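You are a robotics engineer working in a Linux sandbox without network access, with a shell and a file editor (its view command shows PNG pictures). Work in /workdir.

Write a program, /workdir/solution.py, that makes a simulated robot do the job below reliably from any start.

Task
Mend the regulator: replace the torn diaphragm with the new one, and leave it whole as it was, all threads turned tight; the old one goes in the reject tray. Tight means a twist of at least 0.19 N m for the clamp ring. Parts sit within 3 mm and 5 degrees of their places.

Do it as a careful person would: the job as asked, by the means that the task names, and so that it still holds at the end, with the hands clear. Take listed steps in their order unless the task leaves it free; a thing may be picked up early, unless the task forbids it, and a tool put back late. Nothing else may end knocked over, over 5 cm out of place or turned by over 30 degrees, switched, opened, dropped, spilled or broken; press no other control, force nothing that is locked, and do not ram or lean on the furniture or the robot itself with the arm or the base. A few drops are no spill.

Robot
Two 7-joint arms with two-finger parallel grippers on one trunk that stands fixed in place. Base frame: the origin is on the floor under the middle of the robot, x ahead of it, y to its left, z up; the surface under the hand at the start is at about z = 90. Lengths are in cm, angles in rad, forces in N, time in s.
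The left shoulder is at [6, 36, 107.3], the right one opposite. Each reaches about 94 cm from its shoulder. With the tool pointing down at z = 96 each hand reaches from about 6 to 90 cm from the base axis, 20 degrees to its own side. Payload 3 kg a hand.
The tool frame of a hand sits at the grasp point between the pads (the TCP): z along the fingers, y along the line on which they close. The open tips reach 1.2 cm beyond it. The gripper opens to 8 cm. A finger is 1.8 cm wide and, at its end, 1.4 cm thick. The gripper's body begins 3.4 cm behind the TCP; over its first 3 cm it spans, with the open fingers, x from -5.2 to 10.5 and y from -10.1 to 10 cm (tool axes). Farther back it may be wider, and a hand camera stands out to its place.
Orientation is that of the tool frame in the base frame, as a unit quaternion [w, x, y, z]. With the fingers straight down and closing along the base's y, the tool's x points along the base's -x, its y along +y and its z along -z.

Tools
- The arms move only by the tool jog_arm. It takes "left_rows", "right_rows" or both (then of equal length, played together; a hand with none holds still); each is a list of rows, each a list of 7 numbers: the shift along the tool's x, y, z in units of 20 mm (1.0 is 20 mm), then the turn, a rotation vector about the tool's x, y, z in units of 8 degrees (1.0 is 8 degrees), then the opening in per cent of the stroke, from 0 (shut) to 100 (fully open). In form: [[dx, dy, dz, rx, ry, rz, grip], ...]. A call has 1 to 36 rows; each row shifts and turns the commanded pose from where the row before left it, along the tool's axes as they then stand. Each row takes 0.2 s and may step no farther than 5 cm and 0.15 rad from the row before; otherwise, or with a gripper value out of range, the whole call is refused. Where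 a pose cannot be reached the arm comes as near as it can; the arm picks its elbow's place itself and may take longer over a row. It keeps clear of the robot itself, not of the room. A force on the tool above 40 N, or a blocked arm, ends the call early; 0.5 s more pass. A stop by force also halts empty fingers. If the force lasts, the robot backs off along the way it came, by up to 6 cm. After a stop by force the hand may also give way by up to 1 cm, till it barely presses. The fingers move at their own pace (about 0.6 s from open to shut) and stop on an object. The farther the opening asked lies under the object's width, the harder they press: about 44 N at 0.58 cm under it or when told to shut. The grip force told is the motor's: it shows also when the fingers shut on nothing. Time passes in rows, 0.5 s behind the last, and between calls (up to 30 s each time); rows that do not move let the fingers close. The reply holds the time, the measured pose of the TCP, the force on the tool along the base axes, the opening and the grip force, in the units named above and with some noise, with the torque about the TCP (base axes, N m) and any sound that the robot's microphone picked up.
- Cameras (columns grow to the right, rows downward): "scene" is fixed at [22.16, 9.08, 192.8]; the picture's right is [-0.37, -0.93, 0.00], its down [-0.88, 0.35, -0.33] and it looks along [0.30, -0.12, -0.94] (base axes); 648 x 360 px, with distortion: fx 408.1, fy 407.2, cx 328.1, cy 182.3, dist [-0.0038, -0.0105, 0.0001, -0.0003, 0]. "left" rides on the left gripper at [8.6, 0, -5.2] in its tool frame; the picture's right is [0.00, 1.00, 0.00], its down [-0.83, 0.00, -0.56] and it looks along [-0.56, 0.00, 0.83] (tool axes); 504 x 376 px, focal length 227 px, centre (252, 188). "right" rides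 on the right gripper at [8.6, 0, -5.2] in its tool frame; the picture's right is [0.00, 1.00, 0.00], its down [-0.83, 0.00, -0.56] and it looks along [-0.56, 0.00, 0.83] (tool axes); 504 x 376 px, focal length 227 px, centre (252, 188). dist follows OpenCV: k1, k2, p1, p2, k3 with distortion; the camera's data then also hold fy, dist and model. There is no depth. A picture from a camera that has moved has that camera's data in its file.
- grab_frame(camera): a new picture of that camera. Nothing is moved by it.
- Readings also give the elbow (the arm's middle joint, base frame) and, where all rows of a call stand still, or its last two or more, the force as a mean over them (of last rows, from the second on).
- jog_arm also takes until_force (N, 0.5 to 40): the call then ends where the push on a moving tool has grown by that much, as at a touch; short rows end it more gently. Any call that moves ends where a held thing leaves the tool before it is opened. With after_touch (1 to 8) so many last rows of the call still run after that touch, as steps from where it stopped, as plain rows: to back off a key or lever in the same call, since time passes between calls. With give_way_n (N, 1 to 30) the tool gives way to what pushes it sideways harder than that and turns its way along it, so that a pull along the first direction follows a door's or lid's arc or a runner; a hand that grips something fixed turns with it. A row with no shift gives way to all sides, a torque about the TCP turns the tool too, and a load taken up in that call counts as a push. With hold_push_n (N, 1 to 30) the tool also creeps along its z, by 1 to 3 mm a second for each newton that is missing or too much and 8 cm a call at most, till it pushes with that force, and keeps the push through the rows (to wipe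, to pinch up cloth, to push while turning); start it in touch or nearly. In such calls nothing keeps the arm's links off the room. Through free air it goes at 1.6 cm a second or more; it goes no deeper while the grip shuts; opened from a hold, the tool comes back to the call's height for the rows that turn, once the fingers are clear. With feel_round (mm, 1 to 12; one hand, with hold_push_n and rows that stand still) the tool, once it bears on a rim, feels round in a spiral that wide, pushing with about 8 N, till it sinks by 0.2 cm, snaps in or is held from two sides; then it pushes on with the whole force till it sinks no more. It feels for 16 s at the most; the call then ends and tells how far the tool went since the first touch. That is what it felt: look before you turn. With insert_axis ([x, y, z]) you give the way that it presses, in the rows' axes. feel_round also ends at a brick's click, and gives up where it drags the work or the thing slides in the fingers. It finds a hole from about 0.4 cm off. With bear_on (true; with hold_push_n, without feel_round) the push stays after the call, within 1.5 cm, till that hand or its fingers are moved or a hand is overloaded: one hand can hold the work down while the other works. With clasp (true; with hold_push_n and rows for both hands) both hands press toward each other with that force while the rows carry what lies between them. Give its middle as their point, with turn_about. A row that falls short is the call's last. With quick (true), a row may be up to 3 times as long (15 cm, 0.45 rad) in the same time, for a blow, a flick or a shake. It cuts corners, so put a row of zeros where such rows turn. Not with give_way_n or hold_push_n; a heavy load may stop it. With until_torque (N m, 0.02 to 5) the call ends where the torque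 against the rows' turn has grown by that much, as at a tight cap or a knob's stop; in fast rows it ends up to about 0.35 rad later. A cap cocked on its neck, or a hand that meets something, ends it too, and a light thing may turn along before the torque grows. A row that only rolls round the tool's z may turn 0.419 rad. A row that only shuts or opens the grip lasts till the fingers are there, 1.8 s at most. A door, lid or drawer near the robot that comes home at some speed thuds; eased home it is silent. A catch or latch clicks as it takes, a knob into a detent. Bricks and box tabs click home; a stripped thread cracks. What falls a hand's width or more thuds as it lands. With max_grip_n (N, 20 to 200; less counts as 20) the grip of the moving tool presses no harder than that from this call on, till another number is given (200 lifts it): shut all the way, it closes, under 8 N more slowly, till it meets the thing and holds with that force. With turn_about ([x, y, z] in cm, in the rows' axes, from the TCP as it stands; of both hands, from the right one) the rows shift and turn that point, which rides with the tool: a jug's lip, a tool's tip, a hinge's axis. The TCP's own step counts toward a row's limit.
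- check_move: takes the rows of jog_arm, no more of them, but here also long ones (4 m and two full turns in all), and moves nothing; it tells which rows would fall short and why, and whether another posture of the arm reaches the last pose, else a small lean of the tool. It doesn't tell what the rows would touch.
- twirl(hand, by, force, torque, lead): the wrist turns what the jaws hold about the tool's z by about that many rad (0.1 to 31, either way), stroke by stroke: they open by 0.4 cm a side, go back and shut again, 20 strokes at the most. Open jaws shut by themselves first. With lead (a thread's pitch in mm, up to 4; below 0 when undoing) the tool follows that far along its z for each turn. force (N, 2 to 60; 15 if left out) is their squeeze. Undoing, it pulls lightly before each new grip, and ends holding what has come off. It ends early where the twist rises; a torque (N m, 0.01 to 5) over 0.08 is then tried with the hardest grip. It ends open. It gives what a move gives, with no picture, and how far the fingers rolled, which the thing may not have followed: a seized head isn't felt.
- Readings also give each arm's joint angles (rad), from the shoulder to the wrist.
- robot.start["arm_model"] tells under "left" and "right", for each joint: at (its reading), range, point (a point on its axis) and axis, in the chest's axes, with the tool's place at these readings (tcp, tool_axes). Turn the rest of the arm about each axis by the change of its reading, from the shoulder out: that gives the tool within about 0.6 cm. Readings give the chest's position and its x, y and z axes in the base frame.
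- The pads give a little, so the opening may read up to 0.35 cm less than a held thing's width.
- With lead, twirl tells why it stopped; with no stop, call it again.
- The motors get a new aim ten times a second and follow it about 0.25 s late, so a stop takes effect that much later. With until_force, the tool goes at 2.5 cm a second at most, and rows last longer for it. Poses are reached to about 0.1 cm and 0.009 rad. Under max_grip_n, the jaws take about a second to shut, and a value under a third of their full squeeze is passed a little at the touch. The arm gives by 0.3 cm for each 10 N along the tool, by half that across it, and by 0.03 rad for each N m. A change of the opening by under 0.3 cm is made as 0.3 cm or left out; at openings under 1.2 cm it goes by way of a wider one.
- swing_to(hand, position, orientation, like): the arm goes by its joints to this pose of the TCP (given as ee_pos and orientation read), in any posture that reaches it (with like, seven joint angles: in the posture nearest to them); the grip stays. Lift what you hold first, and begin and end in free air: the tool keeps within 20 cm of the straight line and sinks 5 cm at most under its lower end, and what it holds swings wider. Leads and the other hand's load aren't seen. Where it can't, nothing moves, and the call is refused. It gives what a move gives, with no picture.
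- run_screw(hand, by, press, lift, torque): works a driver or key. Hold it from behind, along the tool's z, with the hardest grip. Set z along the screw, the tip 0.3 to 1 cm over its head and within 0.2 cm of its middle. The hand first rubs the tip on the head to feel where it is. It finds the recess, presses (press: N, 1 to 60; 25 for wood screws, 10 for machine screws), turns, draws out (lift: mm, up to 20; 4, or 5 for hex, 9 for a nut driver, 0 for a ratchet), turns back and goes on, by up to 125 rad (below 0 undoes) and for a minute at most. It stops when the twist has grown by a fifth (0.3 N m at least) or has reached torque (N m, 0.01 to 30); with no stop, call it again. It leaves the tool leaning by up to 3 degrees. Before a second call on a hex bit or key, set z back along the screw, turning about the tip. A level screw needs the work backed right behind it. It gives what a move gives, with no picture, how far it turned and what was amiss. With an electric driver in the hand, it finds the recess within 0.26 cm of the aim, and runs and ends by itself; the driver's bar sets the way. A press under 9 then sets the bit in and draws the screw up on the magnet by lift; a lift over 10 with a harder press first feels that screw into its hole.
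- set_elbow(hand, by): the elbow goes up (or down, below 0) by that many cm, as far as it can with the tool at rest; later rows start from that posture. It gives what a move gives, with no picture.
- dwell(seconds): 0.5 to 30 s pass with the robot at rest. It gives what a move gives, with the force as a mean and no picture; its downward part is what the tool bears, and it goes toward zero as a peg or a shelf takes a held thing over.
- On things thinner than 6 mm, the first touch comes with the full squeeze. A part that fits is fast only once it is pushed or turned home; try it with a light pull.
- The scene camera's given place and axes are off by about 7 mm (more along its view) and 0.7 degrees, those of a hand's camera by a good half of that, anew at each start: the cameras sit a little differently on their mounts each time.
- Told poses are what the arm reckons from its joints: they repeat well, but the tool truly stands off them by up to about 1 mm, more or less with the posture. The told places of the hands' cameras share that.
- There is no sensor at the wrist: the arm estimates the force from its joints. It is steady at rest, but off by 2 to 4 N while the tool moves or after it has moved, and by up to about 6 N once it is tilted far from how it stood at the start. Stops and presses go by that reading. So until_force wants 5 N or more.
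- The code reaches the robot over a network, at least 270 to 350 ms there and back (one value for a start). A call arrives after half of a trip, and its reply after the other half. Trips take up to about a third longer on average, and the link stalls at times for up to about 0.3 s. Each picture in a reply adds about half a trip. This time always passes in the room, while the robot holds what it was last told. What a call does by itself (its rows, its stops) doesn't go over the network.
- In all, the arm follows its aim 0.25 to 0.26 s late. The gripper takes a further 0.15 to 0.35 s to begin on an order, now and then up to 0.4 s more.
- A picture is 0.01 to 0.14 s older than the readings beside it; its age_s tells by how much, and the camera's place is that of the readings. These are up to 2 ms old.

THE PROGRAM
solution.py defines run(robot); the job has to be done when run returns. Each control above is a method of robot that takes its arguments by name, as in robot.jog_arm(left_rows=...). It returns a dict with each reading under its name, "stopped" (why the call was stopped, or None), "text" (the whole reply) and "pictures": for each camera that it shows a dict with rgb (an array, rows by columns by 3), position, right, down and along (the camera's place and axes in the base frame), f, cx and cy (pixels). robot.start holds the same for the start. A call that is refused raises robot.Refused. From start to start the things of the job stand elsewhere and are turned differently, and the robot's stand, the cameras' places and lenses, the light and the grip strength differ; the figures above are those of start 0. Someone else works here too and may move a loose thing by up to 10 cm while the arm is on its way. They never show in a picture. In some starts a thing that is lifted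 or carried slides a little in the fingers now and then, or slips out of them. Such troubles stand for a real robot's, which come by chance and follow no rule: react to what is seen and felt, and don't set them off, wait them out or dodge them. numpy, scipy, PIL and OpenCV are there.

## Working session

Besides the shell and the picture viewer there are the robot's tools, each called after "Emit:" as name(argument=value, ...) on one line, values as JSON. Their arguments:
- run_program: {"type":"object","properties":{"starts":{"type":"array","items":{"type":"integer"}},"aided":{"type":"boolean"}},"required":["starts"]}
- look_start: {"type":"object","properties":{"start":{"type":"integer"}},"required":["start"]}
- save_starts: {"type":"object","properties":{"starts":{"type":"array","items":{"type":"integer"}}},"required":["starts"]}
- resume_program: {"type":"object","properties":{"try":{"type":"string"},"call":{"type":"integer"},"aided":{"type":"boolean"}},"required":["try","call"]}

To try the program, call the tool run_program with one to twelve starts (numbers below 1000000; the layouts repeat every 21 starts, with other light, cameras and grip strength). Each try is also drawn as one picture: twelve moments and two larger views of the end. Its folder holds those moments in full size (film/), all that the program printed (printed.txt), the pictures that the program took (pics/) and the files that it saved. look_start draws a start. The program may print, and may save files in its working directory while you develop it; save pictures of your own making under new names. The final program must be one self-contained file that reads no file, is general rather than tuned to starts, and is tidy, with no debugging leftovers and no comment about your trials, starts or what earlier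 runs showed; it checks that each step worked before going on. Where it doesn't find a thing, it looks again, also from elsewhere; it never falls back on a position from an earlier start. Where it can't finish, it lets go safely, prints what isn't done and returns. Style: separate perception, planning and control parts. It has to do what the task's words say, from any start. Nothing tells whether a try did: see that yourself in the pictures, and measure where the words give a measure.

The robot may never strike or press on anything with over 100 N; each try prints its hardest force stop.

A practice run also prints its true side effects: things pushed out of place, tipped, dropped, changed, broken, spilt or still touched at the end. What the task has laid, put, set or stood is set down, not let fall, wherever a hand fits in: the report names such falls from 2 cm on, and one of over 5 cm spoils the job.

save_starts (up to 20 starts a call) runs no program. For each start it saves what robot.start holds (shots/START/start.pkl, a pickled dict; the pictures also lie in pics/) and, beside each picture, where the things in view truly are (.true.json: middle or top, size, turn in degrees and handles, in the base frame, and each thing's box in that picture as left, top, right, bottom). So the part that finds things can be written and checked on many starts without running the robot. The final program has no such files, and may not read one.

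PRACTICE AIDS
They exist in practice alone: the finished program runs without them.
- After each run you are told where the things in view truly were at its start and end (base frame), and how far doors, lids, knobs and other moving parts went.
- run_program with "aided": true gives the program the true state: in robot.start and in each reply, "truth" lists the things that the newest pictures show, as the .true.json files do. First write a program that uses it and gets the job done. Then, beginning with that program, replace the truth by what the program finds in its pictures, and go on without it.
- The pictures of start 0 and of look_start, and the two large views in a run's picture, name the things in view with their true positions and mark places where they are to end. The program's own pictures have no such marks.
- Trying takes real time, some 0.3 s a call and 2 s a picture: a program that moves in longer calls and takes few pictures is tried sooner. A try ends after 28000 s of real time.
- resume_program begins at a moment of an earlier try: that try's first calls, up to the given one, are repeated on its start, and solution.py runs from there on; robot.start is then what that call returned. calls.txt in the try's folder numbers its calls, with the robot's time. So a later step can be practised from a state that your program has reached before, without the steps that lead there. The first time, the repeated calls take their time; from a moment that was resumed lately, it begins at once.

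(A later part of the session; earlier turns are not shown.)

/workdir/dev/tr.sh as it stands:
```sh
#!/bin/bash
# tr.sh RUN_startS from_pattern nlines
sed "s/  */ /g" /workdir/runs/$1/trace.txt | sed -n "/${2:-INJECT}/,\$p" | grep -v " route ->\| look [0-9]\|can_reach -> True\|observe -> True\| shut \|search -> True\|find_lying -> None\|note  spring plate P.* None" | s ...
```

```bash
cd /workdir; sed -n 92,122p src/e_plan.py; cat src/f_control.py
```

```text
        self.lost.pop(part, None)
        if part is WIDE:
            if capped:
                self.note(PLATE, Pose(pose.point(PLATE_RISE), pose.axis))
            elif self.capped:
                self.lose(PLATE)
            self.capped = capped

    def lose(self, part):
        if part in self.poses:
            self.lost[part] = self.poses.pop(part).point(part.key.middle)
        if part is WIDE and self.capped:
            self.lose(PLATE)

    def at_rest(self, part, pose):
        """The pose with a spring's upper end up and, if it is about upright, stood on what is under it."""
        if part.reversible and pose.tilt > 90:
            pose = Pose(pose.point(part.height), -pose.axis)
        if pose.tilt > LEANING:
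            return pose
        foot = pose.point(part.key.middle) - part.key.middle * UP
        levels = BENCH + np.array([TRAY_FLOOR if self.in_tray(foot) else 0.0, BASE[2], part.seat])
        level = levels[np.argmin(np.abs(levels - foot[2]))]
        return Pose(at_height(foot, level) if abs(level - foot[2]) < 0.35 else foot)

    def has_failed(self, stance):
        return any(np.linalg.norm(stance.position - other.position) < 1.0 and abs(stance.tilt - other.tilt) < 12
                   and abs((stance.azimuth - other.azimuth + 90) % 180 - 90) < 20 for other in self.failed)

    def form(self, part):
        return CAPPED if part is WIDE and self.capped else part


# ======================================================================================
# Control
# ======================================================================================

REST = {"left": Stance(np.array([42.0, 40.0, 125.0])), "right": Stance(np.array([42.0, -45.0, 125.0]))}


class Arm:
    """One arm with its hand and camera."""

    def __init__(self, robot, side):
        self.robot, self.side, self.reply = robot, side, robot.start
        self.aim = (self.position, self.rotation)
        self.stance = Stance(self.position, bearing(-self.rotation[:, 0]))
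        self.opening = 8.0
        self.holding = None     # the opening at which the jaws took hold of a part
        self.knocks = 0
        colour = np.median(robot.start["pictures"][side]["rgb"].reshape(-1, 3), axis=0)
        self.cast, self.mount = (colour / colour.mean()).astype(np.float32), np.zeros(6)

    def reading(self, name):
        return np.array(self.reply[f"{self.side}_{name}"], float)

    @property
    def position(self):
        return self.reading("ee_pos")

    @property
    def rotation(self):
        return Rotation.from_quat(np.roll(self.reading("orientation"), -1)).as_matrix()

    @property
    def width(self):
        return float(self.reading("gripper_width"))

    def rows(self, stances):
        """The rows that lead through the stances, and the pose at which they end."""
        (position, rotation), rows = self.aim, []
        for stance in stances:
            shift = np.round(rotation.T @ (stance.position - position), 2)
            twist = np.round(Rotation.from_matrix(rotation.T @ stance.rotation).as_rotvec(), 4)
            rows.append([float(value) for value in (*shift / 2.0, *np.degrees(twist) / 8.0, self.opening / 0.08)])
            position, rotation = position + rotation @ shift, rotation @ Rotation.from_rotvec(twist).as_matrix()
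        return {f"{self.side}_rows": rows}, (position, rotation)

    def can_reach(self, corners):
        """Whether the arm can go through the corners; it may fall short while it leaves a stretched pose."""
        way = [step for start, goal in zip([self.stance] + corners, corners) for step in start.path_to(goal, 15.0, 25.0)]
        verdict = re.search(r"fall short: row ([\d, ]+)", self.robot.check_move(**self.rows(way[:36])[0])["text"])
        return not verdict or max(map(int, re.findall(r"\d+", verdict[1]))) <= len(way) // 2

    def follow(self, stances, **options):
        """Go through the stances; tells whether a touch ended the move early."""
        for first in range(0, len(stances), 36):
            rows, self.aim = self.rows(stances[first:first + 36])
            self.reply = self.robot.jog_arm(**rows, **options)
            self.stance = stances[first:first + 36][-1]
            stop = self.reply["stopped"]
            short = np.linalg.norm(self.position - self.stance.position) > 1.0
            if stop or short:
                self.settle(stances[first:first + 36])
            if self.holding and (self.width < self.holding - 0.4 or "left the tool" in (stop or "")):
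                self.holding = None
                raise Setback("the part slipped out of the jaws")
            if stop and "until_force" in options:
                return True
            self.knocks += bool(stop)
            if self.knocks > 2:
                raise Unfinished(f"the {self.side} arm keeps meeting something")
            if stop or short:
                raise Setback(f"the {self.side} arm " + ("met something" if stop else "fell short"))
        return False

    def settle(self, stances):
        """Take the pose at which the arm stopped, somewhere along the stances, as the new aim."""
        self.aim = (self.position, self.rotation)
        nearest = min(stances, key=lambda stance: np.linalg.norm(stance.rotation - self.rotation))
        around = [replace(nearest, azimuth=nearest.azimuth + spin, tilt=nearest.tilt + swing)
                  for spin, swing in product(range(-30, 31, 2), repeat=2)]
        self.stance = min(around, key=lambda stance: np.linalg.norm(stance.rotation - self.rotation)).at(self.position)

    def move(self, *corners, step=3.0, **options):
        """Go straight from corner to corner, with a row at rest at each."""
        way = [stance for start, goal in zip((self.stance,) + corners, corners)
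               for stance in start.path_to(goal, step) + [goal]]
        return self.follow(way, **options)

    def open(self, opening):
        self.holding = None
        if self.opening != min(opening, 8.0):
            self.opening = min(opening, 8.0)
            self.follow([self.stance])

    def shut(self, squeeze):
        self.opening = 0.0
        self.follow([self.stance], max_grip_n=squeeze)

    def swing(self, stance, posture):
        """Go by the joints to the stance, in the posture nearest to the given one."""
        quaternion = np.roll(Rotation.from_matrix(stance.rotation).as_quat(), 1)
        self.reply = self.robot.swing_to(hand=self.side, position=stance.position.tolist(),
                                         orientation=quaternion.tolist(), like=posture)
        self.aim, self.stance = (stance.position, stance.rotation), stance
        if self.reply["stopped"] or np.linalg.norm(self.position - stance.position) > 2.0:
            self.settle([stance])
            raise Unfinished(f"the {self.side} arm could not swing round")

    def look(self):
        picture = self.robot.grab_frame(camera=self.side)["pictures"][self.side]
        return View(picture, self.width, self.cast, self.mount)

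    def calibrate(self, stances, foot):
        """Look at the knob from the stances, correct the camera by that and return the regulator's axis."""
        views = []
        for stance in stances:
            self.move(stance, stance)
            views.append(self.look())
        foot, mount, support = calibrate(views, foot)
        if support < 0.6:
            raise Unfinished(f"the {self.side} hand does not see the knob clearly")
        self.mount = mount
        return at_height(foot, BENCH)


class Handler:
    """Finds, takes and sets down the loose parts with one arm."""

    def __init__(self, arm, layout):
        self.arm, self.layout = arm, layout
        self.part = self.hold = None    # the part in the jaws and its pose in the tool frame

    def travel(self, goal):
        self.arm.move(*self.route(goal), step=2.0 if self.part else 3.0)

    def route(self, goal):
        load = None
        if self.part:
            skin = shape_points(self.layout.form(self.part), self.hold)
            load = (skin.min(axis=0), skin.max(axis=0))
        opening = max(self.arm.width, self.arm.opening)
        return plan_route(self.arm.side, self.arm.stance, goal, opening, self.layout.obstacles(but=self.part), load)

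    def look_from(self, looks):
        views = []
        for look in looks:
            stance = viewpoint(self.layout, self.arm.side, *look)
            if stance and self.arm.can_reach(self.route(stance)):
                self.travel(stance)
                views.append(self.arm.look())
        return views

    def observe(self, part, azimuth, tilt):
        """Look down at the part where it should stand; tells whether it does, and else finds where it is."""
        layout = self.layout
        due = layout.poses[part].foot
        hover, on_bench = Stance(due + part.hover * UP, azimuth, tilt), due[2] < BENCH + 1.0
        self.travel(hover)
        view = self.arm.look()
        sighting = best_of(find_standing(view, form, due, 11.0 if on_bench else 0.5) for form in forms(part))
        if sighting.likeness > 0.65 and (on_bench or np.linalg.norm(sighting.pose.foot - due) < 0.35):
            layout.note(part, sighting.pose, sighting.part is CAPPED)
        else:
            layout.lose(part)
            if not self.search(part):
                return False
        there = np.linalg.norm(layout.poses[part].foot - due) < 0.35 and layout.poses[part].tilt < LEANING
        if there and self.arm.stance is not hover:
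            self.travel(hover)
        return there

    def search(self, part):
        """Seek a lost part around its last place, then all along the bench; tells whether it was found."""
        layout, side, rejected = self.layout, self.arm.side, []

        def sought(views, near=None):
            def wanted(point):
                return (all(np.linalg.norm(point - other) > 1.5 for other in rejected)
                        and (near is None or np.linalg.norm(point - near) < 5.0) and layout.may_hide(part, point))
            return best_of(find_lying(views, form, wanted, partial(layout.bears, form)) for form in forms(part, True))

        self.arm.open(8.0)
        for looks in [looks_around(layout.lost[part], 14.0)] + [looks_along(layout, side, swing) for swing in (0, -55, 55)]:
            views, rejected[:] = self.look_from(looks), []
            for _ in range(3):
                rough = sought(views)
                if rough is None or rough.likeness < 0.45:
                    break
                point = rough.pose.point(part.key.middle)
                close = sought(self.look_from(looks_around(point, 8.0)), point)
                if close and close.likeness > 0.62:
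                    layout.note(part, layout.at_rest(part, close.pose), close.part is CAPPED)
                    return True
                rejected.append(point)
        return False

    def take(self, part, pose, stance, widths, way_out):
        """Go straight to the stance, grip the part there and lift it along the way out."""
        arm = self.arm
        self.layout.failed.append(stance)
        arm.open(widths[1] + JAW_PLAY)
        if arm.move(stance, step=0.5, until_force=12):
            raise Setback(f"the fingers met something on their way to the {part.name}")
        arm.shut(part.squeeze)
        if not widths[0] - 0.35 < arm.width < widths[1] + 0.35:
            raise Setback(f"the jaws missed the {part.name}")
        arm.holding, self.part = arm.width, part
        self.hold = pose.to_tool(arm.position, arm.rotation)
        self.hold.foot[1] -= self.hold.point(part.height / 2)[1]
        if arm.move(*way_out, step=0.5, until_force=20):
            self.part = None
            raise Setback(f"the {part.name} does not come off")
        self.layout.failed.pop()

    def check_hold(self):
        """Look at the held part; tells whether it still sits in the jaws as it did, and else notes how it does."""
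        sighting = find_in_hand(self.arm.look(), self.layout.form(self.part), self.hold)
        if sighting.likeness < 0.4:
            return False
        slide = (sighting.pose.foot - self.hold.foot) @ self.hold.axis
        if abs(slide) > 0.25 or angle_between(sighting.pose.axis, self.hold.axis) > 5.0:
            self.hold = sighting.pose
            return False
        return True

    def held_pose(self):
        return self.hold.to_base(self.arm.position, self.arm.rotation)

    def release(self, pose):
        arm, part = self.arm, self.part
        self.layout.note(part, pose, self.layout.capped)
        self.part = None
        arm.open(arm.width + JAW_PLAY)
        arm.move(arm.stance.raised(3.0), step=1.0)

    def put(self, foot, azimuth, tilt):
        """Set the held part down, or into its seat, feeling for the way in where it meets an edge."""
        arm, part, seat = self.arm, self.part, self.layout.over_cup(foot)
        stance, lead = Stance(foot, azimuth, tilt), part.lead if seat else 1.5
        stance = stance.at(foot - stance.rotation @ self.hold.foot)
        self.travel(stance.raised(lead + 1.0))
        if not self.check_hold():
            raise Setback(f"the {part.name} has shifted in the jaws")
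        arm.move(stance.raised(lead), step=0.5)
        stance = stance.at(stance.position + 0.5 * at_height(foot - self.held_pose().foot, 0.0))
        offsets = [radius * heading(azimuth + spin) for radius in (0.14, 0.28) for spin in (0, 180, 60, 240, 120, 300)]
        for offset in [0.0] + (offsets if seat else []):
            goal = stance.at(stance.position + offset)
            arm.move(goal.at(at_height(goal.position, arm.stance.position[2])))
            arm.move(goal.raised(-0.15), step=0.2, until_force=9)
            if self.held_pose().foot[2] - foot[2] < (0.25 if seat else 0.6):
                self.release(Pose(foot))
                return
            arm.move(arm.stance.raised(0.6), step=0.5)
        if not seat:
            self.layout.shunned.append(shape_points(part, Pose(foot)))
        raise Setback(f"the {part.name} does not go down into its place")

    def lay_down(self, tilt):
        """Lower the held part onto the bench with the tool at this tilt, or else as it is, and let go."""
        arm, part = self.arm, self.part
        choices = (stance for choice in (tilt, arm.stance.tilt)
                   for stance in islice(set_down_stances(self.layout, arm.side, part, self.hold, choice), 25))
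        for stance in choices:
            corners = self.route(stance.raised(3.0))
            if arm.can_reach(corners + [stance]):
                arm.move(*corners, step=2.0)
                break
        else:
            stance = arm.stance.at(at_height(arm.position, BENCH + tips_below(arm.stance.tilt) + 0.2))
        arm.move(stance.raised(-0.1), step=0.2, until_force=7)
        self.release(self.held_pose())
        self.layout.lose(part)

    def recover(self):
        """After a setback: get clear, with empty jaws."""
        arm = self.arm
        with suppress(Setback):
            if self.part and arm.holding:
                arm.move(arm.stance.raised(1.0), step=0.5)
                self.lay_down(most_upright(self.part, self.hold)[0])
                return
        if self.part:
            self.layout.note(self.part, self.held_pose(), self.layout.capped)
            self.layout.lose(self.part)
            self.part = None
        with suppress(Setback):
            arm.open(arm.width + JAW_PLAY)
            arm.move(arm.stance.raised(np.clip(BENCH + 13.0 - arm.position[2], 3.0, 10.0)), step=1.0)

    def rescue(self, part):
        """Take a part that has fallen over or stands in a tight spot, and set it down in the open."""
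        for plan in islice(plan_rescues(self.layout, self.arm.side, part), 20):
            corners = self.route(plan.start)
            if self.arm.can_reach(corners + [plan.take]):
                self.arm.move(*corners)
                self.take(part, plan.pose, plan.take, plan.widths, (plan.take.raised(0.8), plan.start))
                self.lay_down(plan.put_tilt)
                return
        raise Beyond(f"the {part.name} is out of reach")

    def attempt(self, part, goals, arrived):
        """One go at moving the part to one of the goals; tells whether it is then seen where arrived(pose) holds."""
        layout = self.layout
        plan = plan_carry(layout, self.arm.side, part, goals)
        if plan is None:
            self.rescue(part)
            return False
        self.arm.open(part.width + 3.0)
        if not self.observe(part, plan.take_azimuth, plan.tilt):
            return False
        pose = layout.poses[part]
        if arrived(pose):
            return True
        stance = grasp(part, pose.foot, plan.take_azimuth, plan.tilt)
        lift = part.lead if layout.over_cup(pose.foot) else 2.0
        self.take(part, pose, stance, (part.width, part.width), [stance.raised(lift)])
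        self.put(plan.foot, plan.put_azimuth, plan.tilt)
        return self.observe(part, plan.put_azimuth, plan.tilt) and arrived(layout.poses[part])


class Ring:
    """Turns the clamp ring with the left hand, from the side, stroke by stroke."""

    WIDTH = 6.0
    PITCH = 0.15
    TIGHT_HEIGHT = BENCH + 8.8      # of the grasp point
    TURN_PER_TORQUE = 1.72          # degrees by which the arm gives for each N m
    TIGHT = 0.3                     # N m over the twist of the running thread
    SIDE_POSTURE = [0.44, 0.4, 0.41, 1.96, -1.57, 1.06, -0.94]
    TOP_POSTURE = [0.134, -0.312, 0.115, 1.737, 0.035, 1.717, 0.248]

    def __init__(self, arm, layout):
        self.arm, self.layout = arm, layout
        self.axis = None        # the regulator's axis as this arm finds it
        self.undone = 0.0       # degrees from tight
        self.engaged = False    # whether the arm is in its sideways posture
        # The azimuths between which the hand swings about the axis.
        self.first = -20.0
        self.last = next((end for end in range(50, 20, -5) if within_reach("left", self.stance(end, 3.0, 7.0))), 20)

    def stance(self, azimuth, up=0.0, back=0.0):
        """The hand pointing along the azimuth at the ring, 25 degrees down, its camera on top."""
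        height = self.TIGHT_HEIGHT + self.PITCH * self.undone / 360 + up
        stance = Stance(at_height(self.layout.axis if self.axis is None else self.axis, height), azimuth + 180.0, -65.0)
        return stance.at(stance.position - 0.34 * stance.rotation[:, 2] - back * heading(azimuth))

    def sweep(self, to):
        start = self.arm.stance.azimuth - 180.0
        count = int(np.ceil(abs(to - start) / 6.0)) + 1
        self.arm.follow([self.stance(azimuth) for azimuth in np.linspace(start, to, count + 1)[1:]])

    def enter(self):
        arm, axis = self.arm, self.layout.axis
        arm.open(7.6)
        arm.move(Stance(axis + [-15.0, 18.0, 35.0]))
        arm.swing(Stance(axis + [-8.0, -3.0, 24.0], 200.0, -65.0), self.SIDE_POSTURE)
        self.engaged = True
        arm.move(self.stance(20, 8.0, 8.5))
        if self.axis is None:
            looks = ((20, 8.0, 8.5), (self.last, 3.0, 7.0), (15, 3.0, 5.0), (self.first, 3.0, 7.0), (15, 0.5, 8.0))
            self.axis = arm.calibrate([self.stance(*look) for look in looks], self.layout.seat(BONNET))
        arm.move(self.stance(15, 0.5, 8.0))
        arm.move(self.stance(15), step=1.5)

    def leave(self):
        arm, axis = self.arm, self.layout.axis
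        arm.open(7.6)
        if np.linalg.norm((arm.position - axis)[:2]) < 2.0:
            self.sweep(20)
        arm.move(self.stance(20, 0.5, 8.0), step=1.5)
        arm.move(arm.stance.at(axis + [-10.0, -4.0, 26.0]))
        arm.swing(Stance(axis + [-15.0, 25.0, 35.0]), self.TOP_POSTURE)
        self.engaged = False

    def grip(self, azimuth, squeeze):
        self.arm.open(7.4)
        self.sweep(azimuth)
        self.arm.shut(squeeze)
        if abs(self.arm.width - self.WIDTH) > 0.5:
            raise Unfinished("the clamp ring is not where it should be")

    def comes_up(self):
        """Pull lightly on the held ring; tells whether it rises."""
        arm, azimuth = self.arm, self.arm.stance.azimuth - 180.0
        height, force = arm.position[2], arm.reading("force")[2]
        arm.follow([self.stance(azimuth, up) for up in (0.25, 0.5, 0.5, 0.5)])
        free = arm.position[2] - height > 0.3 and arm.reading("force")[2] - force > -7.0
        arm.follow([self.stance(azimuth, up) for up in (0.25, 0.0)])
        return free

    def unscrew(self):
        free = 0
        for _ in range(40):
            self.grip(self.first, FULL_SQUEEZE)
            self.undone += 0.0 if free else self.last - self.first
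            self.sweep(self.last)
            free = free + 1 if self.comes_up() else 0
            if free == 2:
                return
        raise Unfinished("the clamp ring does not come off")

    def twist(self):
        """The twist against tightening, by the arm's torque reading and by how far it gives, with their offsets."""
        give = bearing(self.arm.rotation[:, 2]) - (self.arm.stance.azimuth - 180.0)
        return (self.arm.reading("ft_torque")[2] + give / self.TURN_PER_TORQUE) / 2

    def screw_down(self):
        """Turn the ring until, for a whole stroke, its twist stays well over that of the running thread."""
        checks = np.linspace(self.last, self.first, 5)
        usual, excess = {azimuth: [] for azimuth in checks[1:]}, []
        self.arm.open(7.4)
        for _ in range(2):
            self.sweep(self.last)
            for azimuth in checks[1:]:
                self.sweep(azimuth)
                usual[azimuth].append(self.twist())
        while self.undone > -700:
            self.grip(self.last, 30 if self.undone > -200 else FULL_SQUEEZE)
            for before, azimuth in zip(checks, checks[1:]):
                self.sweep(azimuth)
                self.undone -= before - azimuth
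                twist = self.twist()
                excess.append(twist - np.mean(usual[azimuth][-3:]))
                if excess[-1] < 0.7 * self.TIGHT:
                    usual[azimuth].append(twist)
                if len(excess) >= 4 and np.mean(excess[-4:]) > self.TIGHT and min(excess[-4:]) > self.TIGHT / 2:
                    return
        raise Unfinished("the clamp ring does not get tight")

    def undo(self):
        self.enter()
        self.unscrew()
        self.leave()

    def tighten(self):
        """Screw the ring down; if it binds long before it is as far down as it was, undo it and begin again."""
        self.enter()
        for _ in range(3):
            self.screw_down()
            if self.undone < 250:
                self.leave()
                return
            self.unscrew()
        raise Unfinished("the clamp ring binds before it is home")
```

```bash
cd /workdir; cat src/g_job.py; cat dev/inject.py; cat dev/scenes.py; cat dev/harness.py
```

```text
# ======================================================================================
# The job
# ======================================================================================

ATTEMPTS = 16


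class Job:
    def __init__(self, robot):
        self.left, self.right = Arm(robot, "left"), Arm(robot, "right")
        self.layout = self.ring = None
        self.handlers = {}

    def steps(self):
        return [("finding the regulator", self.survey),
                ("undoing the clamp ring", self.undo_ring),
                ("taking the regulator apart", self.dismantle),
                ("fitting the new diaphragm and the other parts", self.assemble),
                ("tightening the clamp ring", self.tighten_ring),
                ("putting the torn diaphragm in the reject tray", self.discard)]

    def survey(self):
        """Look over the bench from more and more places until the fixed things are found."""
        self.left.move(REST["left"])
        views = [self.left.look()]
        foot = tray = leaflet = None
        for count, (x, y, azimuth) in enumerate(((52, -20, 0), (56, -2, 0), (48, 12, 10), (58, -32, 20), (60, -12, -30))):
            self.right.move(Stance(np.array([x, y, 124.0]), azimuth))
            views.insert(0, self.right.look())
            foot, tray = find_knob(views), find_tray(views)
            if count and foot is not None:
                leaflet = find_leaflet(views, at_height(foot, BENCH))
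            if tray and leaflet:
                break
        else:
            raise Unfinished("the regulator, the tray or the leaflet is nowhere to be seen")
        axis = self.right.calibrate(knob_looks(foot), foot)
        for view in views[:-1]:
            view.remount(self.right.mount)
        self.layout = layout = Layout(find_base(views[:-1], axis), tray, find_leaflet(views, axis) or leaflet, views)
        self.handlers = {arm.side: Handler(arm, layout) for arm in (self.left, self.right)}
        self.ring = Ring(self.left, layout)
        self.find_new(views[:-1])
        self.rest("right")

    def find_new(self, views):
        layout = self.layout
        sighting = best_of(find_standing(view, NEW, layout.axis, 60.0) for view in views)
        if sighting and sighting.likeness > 0.5 and layout.may_hide(NEW, sighting.pose.foot):
            layout.note(NEW, sighting.pose)
        else:
            layout.lose(NEW)
            self.find_lost("right")

    def rest(self, side):
        self.handlers[side].travel(REST[side])

    def find_lost(self, side):
        """Seek whatever is lost, with the other hand too if this one does not see it."""
        for part in (BONNET, WIDE, PLATE, THIN, TORN, NEW):
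            for _ in range(2):
                if part in self.layout.lost and not self.handlers[side].search(part):
                    with self.stepping_in(side) as helper:
                        self.handlers[helper].search(part)
            if part in self.layout.lost:
                raise Unfinished(f"the {part.name} is nowhere to be seen")

    @contextmanager
    def stepping_in(self, side):
        """Let the other hand work in the place of this one for a while."""
        helper = "left" if side == "right" else "right"
        self.rest(side)
        try:
            yield helper
        finally:
            self.rest(helper)

    def bring(self, side, part, goals, arrived, recheck=None, alone=False):
        """Move the part to one of goals() until it is seen at a pose that arrived(pose) accepts.

        After a mishap, recheck() is called once the part is out of the regulator's way.
        """
        layout, handler, disturbed = self.layout, self.handlers[side], False
        for _ in range(ATTEMPTS):
            try:
                self.find_lost(side)
                if recheck and disturbed and not layout.over_cup(layout.poses[part].foot):
                    recheck()
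                    disturbed = False
                if handler.attempt(part, goals(), arrived):
                    return
                disturbed = True
            except Setback as setback:
                print(f"Trying again: {setback}.")
                handler.recover()
                disturbed = True
            except Beyond:
                if alone:
                    raise
                with self.stepping_in(side) as helper:
                    layout.lose(part)
                    self.bring(helper, part, lambda: parking_spots(layout, part, shared=True),
                               lambda pose: both_reach(part, pose.foot), alone=True)
        raise Unfinished(f"the {part.name} would not go where it belongs")

    def undo_ring(self):
        self.ring.undo()
        self.rest("left")

    def dismantle(self):
        """Look over the bench anew, then set the parts down on it; the old diaphragm where both hands reach it."""
        layout = self.layout
        layout.views = self.handlers["right"].look_from(looks_along(layout, "right", 0)[::-1])
        self.find_new(layout.views)
        for part in (BONNET, WIDE, PLATE, THIN, TORN):
            if part is not PLATE or not layout.capped:
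                self.bring("right", part, lambda: parking_spots(layout, part, shared=part is TORN),
                           lambda pose: pose.foot[2] < BENCH + 0.3)

    def fit(self, part):
        """Put the part into its seat, centred on the one that guides it."""
        layout = self.layout
        under, guide = {NEW: (None, None), THIN: (NEW, NEW), WIDE: (THIN, NEW),
                        PLATE: (WIDE, WIDE), BONNET: (WIDE, None)}[part]

        def goals():
            return [(0.0, at_height(layout.poses[guide].foot if guide else layout.axis, BENCH + part.seat))]

        self.bring("right", part, goals, lambda pose: np.linalg.norm(pose.foot - layout.seat(part)) < 0.3,
                   recheck=under and (lambda: self.fit(under)))
        if part is WIDE and not layout.capped:
            self.fit(PLATE)

    def assemble(self):
        for part in (NEW, THIN, WIDE, BONNET):
            self.fit(part)
        self.rest("right")

    def tighten_ring(self):
        self.ring.tighten()

    def tray_floor(self):
        """Look at the tray again, as it may have been moved, and give the middle of its floor."""
        layout, handler = self.layout, self.handlers["left"]
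        for swing in (0, -40, 40):
            stance = viewpoint(layout, "left", layout.tray.centre, 22.0, swing)
            if stance:
                handler.travel(stance)
                tray = find_tray([self.left.look()])
                if tray:
                    layout.tray = tray
                    return tray.centre + TRAY_FLOOR * UP
        raise Unfinished("the reject tray is nowhere to be seen")

    def discard(self):
        layout = self.layout
        for _ in range(3):
            floor = self.tray_floor()
            if layout.in_tray(layout.poses[TORN].foot):
                self.rest("left")
                return
            self.bring("left", TORN, lambda: [(0.0, floor)], lambda pose: layout.in_tray(pose.foot))
        raise Unfinished("the torn diaphragm is not in the tray")

    def stand_down(self):
        """Let go of whatever is held and take the hands away."""
        for side, handler in self.handlers.items():
            try:
                if side == "left" and self.ring.engaged:
                    self.ring.leave()
                if handler.part:
                    handler.recover()
                self.rest(side)
            except Unfinished as reason:
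                print(f"The {side} hand could not get clear: {reason}.")


def run(robot):
    job = Job(robot)
    steps = job.steps()
    for index, (_, step) in enumerate(steps):
        try:
            step()
        except (Unfinished, robot.Refused) as reason:
            print(f"Stopped: {reason}. Not done: " + "; ".join(name for name, _ in steps[index:]) + ".")
            job.stand_down()
            return
    print("The regulator is mended.")

# ---- fault injection
import os as _os, re as _re
_m = _re.search(r'start(\d+)', _os.getcwd())
_p('cwd', _os.getcwd())
exec(open('/workdir/dev/scenes.py').read())
_START = int(_m.group(1)) if _m else None
_PLAN = None
_put = Handler.put
def _inj(self, foot, azimuth, tilt):
    global _PLAN
    arm, lay = self.arm, self.layout
    if _PLAN is None:
        _PLAN = list(SCENES.get(_START, SCENES.get(KEYS.get(tuple(np.round(arm.robot.start['left_ee_pos'][:2], 1))), [])))
    phase = 'in' if lay.over_cup(foot) else 'tray' if lay.in_tray(foot) else 'out'
    for item in _PLAN:
        if item[0] == self.part.name.split()[0] and item[1] == phase:
            _PLAN.remove(item)
            if item[2] == 'fly':
                _p('INJECT', item)
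                st = Stance(foot, azimuth, tilt); st = st.at(foot - st.rotation @ self.hold.foot).raised((self.part.lead if phase == 'in' else 1.5) + 1)
                cs = self.route(st); way = [s for a, b in zip([arm.stance] + cs, cs) for s in a.path_to(b, 2.0)]
                k = int(item[3] * len(way)); arm.follow(way[:k])
                arm.holding = None; arm.opening = min(arm.width + 3, 8.0); arm.follow(way[k:k + 4] + [way[min(k + 3, len(way) - 1)]])
                raise Setback('injected drop')
            _, _, where, az, tl, h = item
            if where[0] == 'leaflet': xy = lay.leaflet.centre + turn(UP, lay.leaflet.azimuth) @ [-LEAFLET[0] - where[1], where[2], 0]
            elif where[0] == 'tray': xy = lay.tray.centre + [where[1], where[2], 0]
            else: xy = lay.axis + [where[1], where[2], 0]
            _p('INJECT', item)
            st = Stance(xy + h * UP, az, tl)
            self.travel(st.raised(3.0)); arm.move(st, step=0.5, until_force=7)
            arm.open(min(arm.width + 3.0, 8.0)); arm.move(arm.stance.raised(6.0), step=1.0)
            raise Setback('injected drop')
    return _put(self, foot, azimuth, tilt)
Handler.put = _inj
KEYS = {}
SCENES = {
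 50: [('thin', 'out', 'fly', 0.55), ('thin', 'in', 'fly', 0.6)],
 43: [('wide', 'out', ('axis', -8, -16), 60, -50, 5)],
 51: [('wide', 'in', 'fly', 0.55), ('torn', 'tray', 'fly', 0.4)],
 45: [('bonnet', 'out', ('axis', -4, -26), 70, -55, 8)],
 52: [('torn', 'out', 'fly', 0.7), ('new', 'in', 'fly', 0.6), ('wide', 'out', 'fly', 0.5)],
 53: [('thin', 'in', ('axis', 0.8, 0.5), 20, 0, 12.5), ('bonnet', 'in', 'fly', 0.3)],
 44: [('torn', 'out', ('axis', -6, -12), 30, -55, 9), ('thin', 'in', ('axis', -8, -14), -70, -50, 5)],
 49: [('new', 'in', ('axis', 0.9, 0.6), 20, 0, 11.5), ('thin', 'in', ('axis', -15, -30), 90, -50, 5)],
 54: [('wide', 'in', ('axis', 0, 0.9), 20, 0, 14.2), ('bonnet', 'out', 'fly', 0.75)],
 55: [('thin', 'out', ('axis', -7, 22), 60, 20, 7)],
}


# ---- development harness
import pickle as _pickle, time as _time
np.set_printoptions(precision=2, suppress=True, linewidth=220)
_LOG, _STATE = [], dict(truth={}, t=0.0, depth=0)
_F = open('trace.txt', 'w')
_TN = {'bonnet': 'regulator bonnet'}
def _p(*a): print('%6.1f' % _STATE['t'], '  ' * _STATE['depth'] + ' '.join(str(x) for x in a), file=_F, flush=True)
def _s(x):
    if isinstance(x, Part): return x.name + ('+' if x is CAPPED else '')
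    if isinstance(x, Pose): return 'P(%s t%.0f b%.0f)' % (x.foot, x.tilt, bearing(x.axis))
    if isinstance(x, Stance): return 'S(%s az%.0f t%.0f)' % (x.position, x.azimuth, x.tilt)
    if isinstance(x, Sighting):
        t = _STATE['truth'].get(_TN.get(x.part.name, x.part.name))
        return 'Sight(%s %s L%.2f%s)' % (_s(x.part), _s(x.pose), x.likeness, '' if not t else ' true %s z%s t%s' % (t['centre'][:2], t['foot_top_z'][0], t['tilt']))
    if isinstance(x, Carry): return 'Carry(r%.1f t%d %d->%d %s)' % (x.rate, x.tilt, x.take_azimuth, x.put_azimuth, x.foot)
    if isinstance(x, Rescue): return 'Resc(r%.1f %s w%.1f put%d)' % (x.rate, _s(x.take), x.widths[1], x.put_tilt)
    if isinstance(x, (list, tuple)): return '[' + ' '.join(_s(i) for i in x[:3]) + ']'
    if isinstance(x, (float, np.floating)): return '%.2f' % x
    if isinstance(x, (np.ndarray, int, np.integer, str, bool, np.bool_, Box)) or x is None: return str(x)
    return ''
def _trace(owner, name, enter=True):
    f = getattr(owner, name) if owner else globals()[name]
    def g(*a, **k):
        if enter: _p(name, *[_s(x) for x in a])
        _STATE['depth'] += 1
        try: r = f(*a, **k)
        except Exception as e:
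            _p('!!', name, type(e).__name__, str(e)[:200]); raise
        finally: _STATE['depth'] -= 1
        if r is not None or not enter: _p(name, '->', _s(r))
        return r
    setattr(owner, name, g) if owner else globals().__setitem__(name, g)
for _n in ('observe', 'search', 'take', 'put', 'lay_down', 'recover', 'rescue'): _trace(Handler, _n)
_trace(Handler, 'route', False); _trace(Layout, 'note'); _trace(Job, 'bring')
for _n in ('undo', 'tighten', 'unscrew', 'screw_down', 'leave'): _trace(Ring, _n)
for _n in ('plan_carry', 'find_lying', 'find_in_hand', 'calibrate', 'find_knob', 'find_tray', 'find_leaflet', 'find_base'): _trace(None, _n, False)
_trace(Arm, 'can_reach', False)
_pr = plan_rescues
def plan_rescues(*a):
    for p in _pr(*a): _p('plan_rescues', _s(p)); yield p
_twist = Ring.twist
_TW = open('twist.txt', 'w')
def _tw(self):
    r = _twist(self); print('%.0f az %.0f twist %.2f T %.2f w %.2f' % (self.undone, self.arm.stance.azimuth - 180, r, self.arm.reading('ft_torque')[2], self.arm.width), file=_TW, flush=True); return r
Ring.twist = _tw
_look = Arm.look
def _lk(self):
    v = _look(self); _LOG[-1].update(w=self.width, cast=self.cast, mount=self.mount); _p('look', len(_LOG) - 1, self.side, 'err', self.position - self.aim[0], np.degrees(Rotation.from_matrix(self.rotation @ self.aim[1].T).as_rotvec())); return v
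Arm.look = _lk
class _Proxy:
    def __init__(s, robot): s.robot, s.start, s.Refused = robot, robot.start, robot.Refused; _STATE['truth'].update({t['name']: t for t in robot.start.get('truth') or [] if 'centre' in t})
    def __getattr__(s, name):
        def call(**k):
            r = getattr(s.robot, name)(**k)
            _STATE['t'] = r.get('time', _STATE['t'])
            if name == 'grab_frame':
                _STATE['truth'] = {t['name']: t for t in r.get('truth') or [] if 'centre' in t}
                _LOG.append(dict(side=k['camera'], pic=r['pictures'][k['camera']], truth=r.get('truth'), t=_STATE['t']))
            side = 'left' if 'left_rows' in k or k.get('hand') == 'left' else 'right'
            if r.get('stopped'): _p('STOP', r['stopped'][:100], r.get(side + '_ee_pos'), r.get(side + '_force'), r.get(side + '_gripper_width'))
            elif name == 'jog_arm' and 'max_grip_n' in k and side == 'right': _p('shut', r[side + '_gripper_width'])
            return r
        return call
_run = run
def run(robot):
    try: (globals().get('experiment') or _run)(_Proxy(robot))
    finally: _pickle.dump(_LOG, open('log.pkl', 'wb'))
```

```bash
cd /workdir; ls runs/029_start44; cat runs/029_start44/printed.txt | head -30; dev/tr.sh 029_start44 INJECT 110 200
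```

```text
calls.txt
film
film.png
log.pkl
pics
printed.txt
solution.py
trace.txt
twist.txt
Trying again: injected drop.
Trying again: injected drop.
Trying again: the jaws missed the thin spring.
Trying again: the jaws missed the thin spring.
Trying again: the jaws missed the thin spring.
Trying again: the jaws missed the thin spring.
Trying again: the jaws missed the thin spring.
Trying again: the jaws missed the thin spring.
Trying again: the jaws missed the thin spring.
Trying again: the jaws missed the thin spring.
Trying again: the jaws missed the thin spring.
Trying again: the jaws missed the thin spring.
Trying again: the jaws missed the thin spring.
Trying again: the jaws missed the thin spring.
Trying again: the jaws missed the thin spring.
Trying again: the jaws missed the thin spring.
Stopped: the thin spring would not go where it belongs. Not done: fitting the new diaphragm and the other parts; tightening the clamp ring; putting the torn diaphragm in the reject tray.
 463.8 INJECT ('torn', 'out', ('axis', -6, -12), 30, -55, 9)
 474.1 recover 
 474.1 note torn P([52.6 -10.72 103.78] t55 b30) True
 477.1 search torn
 491.7 find_lying -> Sight(torn P([52.61 -8.89 91.81] t145 b32) L0.62 true [53.1, -8.8] z88.3 t140)
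 506.5 find_lying -> Sight(torn P([52.61 -8.94 91.72] t143 b21) L0.68 true [53.1, -8.8] z88.3 t140)
 506.5 note torn P([52.61 -8.94 91.72] t143 b21) False
 506.5 plan_carry -> None
 506.5 rescue torn
 506.5 plan_rescues Resc(r-3.8 S([52.64 -8.93 92.02] az21 t5) w4.4 put5)
 512.9 take torn P([52.61 -8.94 91.72] t143 b21) S([52.64 -8.93 92.02] az21 t5) [4.40 4.40] [S([52.64 -8.93 92.82] az21 t5) S([52.24 -9.09 97.] az21 t5)]
 522.5 lay_down 5
 533.9 note torn P([48.08 -41.89 91.73] t143 b170) True
 536.9 search torn
 556.7 find_lying -> Sight(torn P([48.4 -41.88 91.58] t136 b174) L0.79 true [47.6, -41.9] z88.3 t140)
 571.5 find_lying -> Sight(torn P([48.26 -41.86 91.66] t140 b173) L0.90 true [47.6, -41.9] z88.3 t140)
 571.5 note torn P([48.26 -41.86 91.66] t140 b173) False
 571.5 plan_carry -> None
 571.5 rescue torn
 571.5 plan_rescues Resc(r-0.7 S([48.02 -41.83 91.93] az-7 t25) w4.4 put-52)
 576.9 take torn P([48.26 -41.86 91.66] t140 b173) S([48.02 -41.83 91.93] az-7 t25) [4.40 4.40] [S([48.02 -41.83 92.73] az-7 t25) S([45.92 -41.57 96.46] az-7 t25)]
 587.1 lay_down -52
 596.5 note torn P([51.9 -45.83 91.93] t63 b160) True
 599.6 search torn
 613.9 find_lying -> Sight(torn P([53.18 -46.23 89.98] t3 b-174) L0.89 true [53.1, -46.3] z90.0 t0)
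 628.3 find_lying -> Sight(torn P([53.13 -46.26 90.06] t2 b-176) L0.91 true [53.1, -46.3] z90.0 t0)
 628.3 note torn P([53.12 -46.26 90.] t0 b0) False
 628.3 plan_carry -> Carry(r4.8 t0 20->-20 [51.07 -27.92 90.])
 630.7 observe torn 20 0
 633.4 note torn P([53.13 -46.27 90.] t0 b0) False
 633.4 bring right new 
 633.4 plan_carry -> Carry(r1.4 t20 50->40 [60.07 2.08 97.6])
 633.4 observe new 50 20
 638.7 note new P([64.46 -12.15 90.] t0 b0) False
 638.7 take new P([64.46 -12.15 90.] t0 b0) S([64.46 -12.15 92.29] az50 t20) [0.76 0.76] [S([64.46 -12.15 94.29] az50 t20)]
 647.1 put [60.07 2.08 97.6] 40 20
 651.6 find_in_hand -> Sight(new P([0.78 0.01 2.09] t160 b180) L0.76 true [59.8, 2.1] z100.8 t0)
 658.2 note new P([60.07 2.08 97.6] t0 b0) True
 661.3 observe new 40 20
 663.3 note new P([59.99 2.15 97.6] t0 b0) False
 663.3 bring right thin 
 663.3 plan_carry -> Carry(r3.5 t0 100->40 [59.99 2.15 98.25])
 665.3 observe thin 100 0
 669.1 note thin P([53.11 -19.95 90.] t0 b0) False
 669.1 take thin P([53.11 -19.95 90.] t0 b0) S([53.11 -19.95 91.8] az100 t0) [1.52 1.52] [S([53.11 -19.95 93.8] az100 t0)]
 678.3 INJECT ('thin', 'in', ('axis', -8, -14), -70, -50, 5)
 687.7 STOP the force on the tool changed by as much as was asked; the commanded [51.92, -11.91, 96.27] [-0.6, -2.9, 2.4] 1.54
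 691.5 recover 
 691.5 note thin P([51.44 -10.54 101.13] t50 b-70) True
 694.3 search thin
 708.4 find_lying -> Sight(thin P([51.01 -4.44 90.1] t68 b-92) L0.80 true [50.8, -6.1] z89.9 t90)
 723.0 find_lying -> Sight(thin P([50.94 -7.62 90.87] t92 b91) L0.89 true [50.8, -6.1] z89.9 t90)
 723.0 note thin P([50.87 -4.52 90.75] t88 b-89) False
 723.0 bring right new 
 723.0 plan_carry -> Carry(r4.0 t0 40->40 [60.07 2.08 97.6])
 726.8 observe new 40 0
 730.0 note new P([60. 2.17 97.6] t0 b0) False
 730.0 plan_carry -> None
 730.0 rescue thin
 730.0 plan_rescues Resc(r-4.8 S([50.94 -6.05 91.4] az31 t-5) w3.4 put-5)
 736.2 take thin P([50.94 -7.62 90.87] t92 b91) S([50.94 -6.05 91.4] az31 t-5) [0.80 3.43] [S([50.94 -6.05 92.2] az31 t-5) S([51.31 -5.83 96.38] az31 t-5)]
 746.0 lay_down -5
 754.9 note thin P([49.48 -22.77 90.83] t92 b150) True
 758.0 search thin
 773.8 find_lying -> Sight(thin P([46.88 -21.28 90.68] t87 b-30) L0.88 true [48.1, -22.1] z90.0 t90)
 788.4 find_lying -> Sight(thin P([46.83 -21.3 90.88] t92 b-29) L0.91 true [48.1, -22.1] z90.0 t90)
 788.4 note thin P([49.53 -22.81 90.79] t88 b151) False
 788.4 bring right new 
 788.4 plan_carry -> Carry(r4.0 t0 40->40 [60.07 2.08 97.6])
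 791.8 observe new 40 0
 795.6 note new P([59.98 2.14 97.6] t0 b0) False
 795.6 plan_carry -> None
 795.6 rescue thin
 795.6 plan_rescues Resc(r-3.1 S([49.28 -22.67 91.56] az151 t15) w1.5 put-60)
 802.8 take thin P([46.83 -21.3 90.88] t92 b-29) S([49.28 -22.67 91.56] az151 t15) [1.52 1.52] [S([49.28 -22.67 92.36] az151 t15) S([50.41 -23.3 96.39] az151 t15)]
 809.7 !! take Setback the jaws missed the thin
 809.7 !! rescue Setback the jaws missed the thin
 809.7 recover 
 814.2 bring right new 
 814.2 plan_carry -> Carry(r4.0 t0 40->40 [60.07 2.08 97.6])
 815.6 observe new 40 0
 820.7 note new P([59.99 2.16 97.6] t0 b0) False
 820.7 plan_carry -> None
 820.7 rescue thin
 820.7 plan_rescues Resc(r-3.4 S([48.2 -22.03 91.44] az61 t-5) w3.1 put-5)
 826.7 take thin P([46.83 -21.3 90.88] t92 b-29) S([48.2 -22.03 91.44] az61 t-5) [0.80 3.14] [S([48.2 -22.03 92.24] az61 t-5) S([48.41 -21.65 96.42] az61 t-5)]
 834.2 !! take Setback the jaws missed the thin
 834.2 !! rescue Setback the jaws missed the thin
 834.2 recover 
 838.7 bring right new 
 838.7 plan_carry -> Carry(r4.0 t0 40->40 [60.07 2.08 97.6])
 840.1 observe new 40 0
 844.0 note new P([59.99 2.12 97.6] t0 b0) False
 844.0 plan_carry -> None
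 844.0 rescue thin
 844.0 plan_rescues Resc(r-3.4 S([48.13 -22.15 91.56] az61 t15) w3.1 put15)
 850.0 take thin P([46.83 -21.3 90.88] t92 b-29) S([48.13 -22.15 91.56] az61 t15) [0.80 3.14] [S([48.13 -22.15 92.36] az61 t15) S([47.5 -23.28 96.39] az61 t15)]
 857.6 !! take Setback the jaws missed the thin
 857.6 !! rescue Setback the jaws missed the thin
 857.6 recover 
 862.1 bring right new 
 862.1 plan_carry -> Carry(r4.0 t0 40->40 [60.07 2.08 97.6])
 863.7 observe new 40 0
 867.5 note new P([60.02 2.15 97.6] t0 b0) False
 867.5 plan_carry -> None
 867.5 rescue thin
 867.5 plan_rescues Resc(r-3.4 S([48.84 -22.42 91.56] az-29 t-15) w1.5 put-15)
 873.8 take thin P([46.83 -21.3 90.88] t92 b-29) S([48.84 -22.42 91.56] az-29 t-15) [1.52 1.52] [S([48.84 -22.42 92.36] az-29 t-15) S([49.97 -23.05 96.39] az-29 t-15)]
 881.6 !! take Setback the jaws missed the thin
 881.6 !! rescue Setback the jaws missed the thin
```

```bash
cd /workdir; sed "s/  */ /g" runs/029_start44/trace.txt | awk '$1>786 && $1<836' | cut -c1-220
```

```text
 788.4 look 71 right err [ 0.05 0.02 -0.01] [-0.09 -0.07 0.17]
 788.4 find_lying -> Sight(thin spring P([ 46.83 -21.3 90.88] t92 b-29) L0.91 true [48.1, -22.1] z90.0 t90)
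 788.4 note thin spring P([ 49.53 -22.81 90.79] t88 b151) False
 788.4 search -> True
 788.4 bring right new diaphragm 
 788.4 plan_carry -> Carry(r4.0 t0 40->40 [60.07 2.08 97.6 ])
 791.8 observe new diaphragm 40 0
 791.8 route -> [S([ 48.23 -22.07 98.76] az73 t0) S([ 60. 2.17 105.1 ] az40 t0) S([ 60. 2.17 105.1 ] az40 t0)]
 795.6 look 72 right err [-0.07 0.07 0.05] [ 0.04 -0.11 0.24]
 795.6 note new diaphragm P([59.98 2.14 97.6 ] t0 b0) False
 795.6 observe -> True
 795.6 plan_carry -> None
 795.6 rescue thin spring
 795.6 plan_rescues Resc(r-3.1 S([ 49.28 -22.67 91.56] az151 t15) w1.5 put-60)
 795.6 route -> [S([ 60. 2.17 105.1 ] az40 t0) S([ 50.41 -23.3 99.39] az151 t15) S([ 50.41 -23.3 96.39] az151 t15)]
 795.6 can_reach -> True
 802.8 take thin spring P([ 46.83 -21.3 90.88] t92 b-29) S([ 49.28 -22.67 91.56] az151 t15) [1.52 1.52] [S([ 49.28 -22.67 92.36] az151 t15) S([ 50.41 -23.3 96.39] az151 t15)]
 809.7 shut 0.0
 809.7 !! take Setback the jaws missed the thin spring
 809.7 !! rescue Setback the jaws missed the thin spring
 809.7 recover 
 814.2 bring right new diaphragm 
 814.2 plan_carry -> Carry(r4.0 t0 40->40 [60.07 2.08 97.6 ])
 815.6 observe new diaphragm 40 0
 815.6 route -> [S([ 49.28 -22.67 101.56] az151 t15) S([ 59.98 2.14 105.1 ] az40 t0) S([ 59.98 2.14 105.1 ] az40 t0)]
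 820.7 look 73 right err [-0.06 0.08 -0.03] [-0.11 -0.04 0.24]
 820.7 note new diaphragm P([59.99 2.16 97.6 ] t0 b0) False
 820.7 observe -> True
 820.7 plan_carry -> None
 820.7 rescue thin spring
 820.7 plan_rescues Resc(r-3.4 S([ 48.2 -22.03 91.44] az61 t-5) w3.1 put-5)
 820.7 route -> [S([ 59.98 2.14 105.1 ] az40 t0) S([ 48.41 -21.65 96.42] az61 t-5) S([ 48.41 -21.65 96.42] az61 t-5)]
 820.7 can_reach -> True
 826.7 take thin spring P([ 46.83 -21.3 90.88] t92 b-29) S([ 48.2 -22.03 91.44] az61 t-5) [0.80 3.14] [S([ 48.2 -22.03 92.24] az61 t-5) S([ 48.41 -21.65 96.42] az61 t-5)]
 834.2 shut 0.0
 834.2 !! take Setback the jaws missed the thin spring
 834.2 !! rescue Setback the jaws missed the thin spring
 834.2 recover 
```

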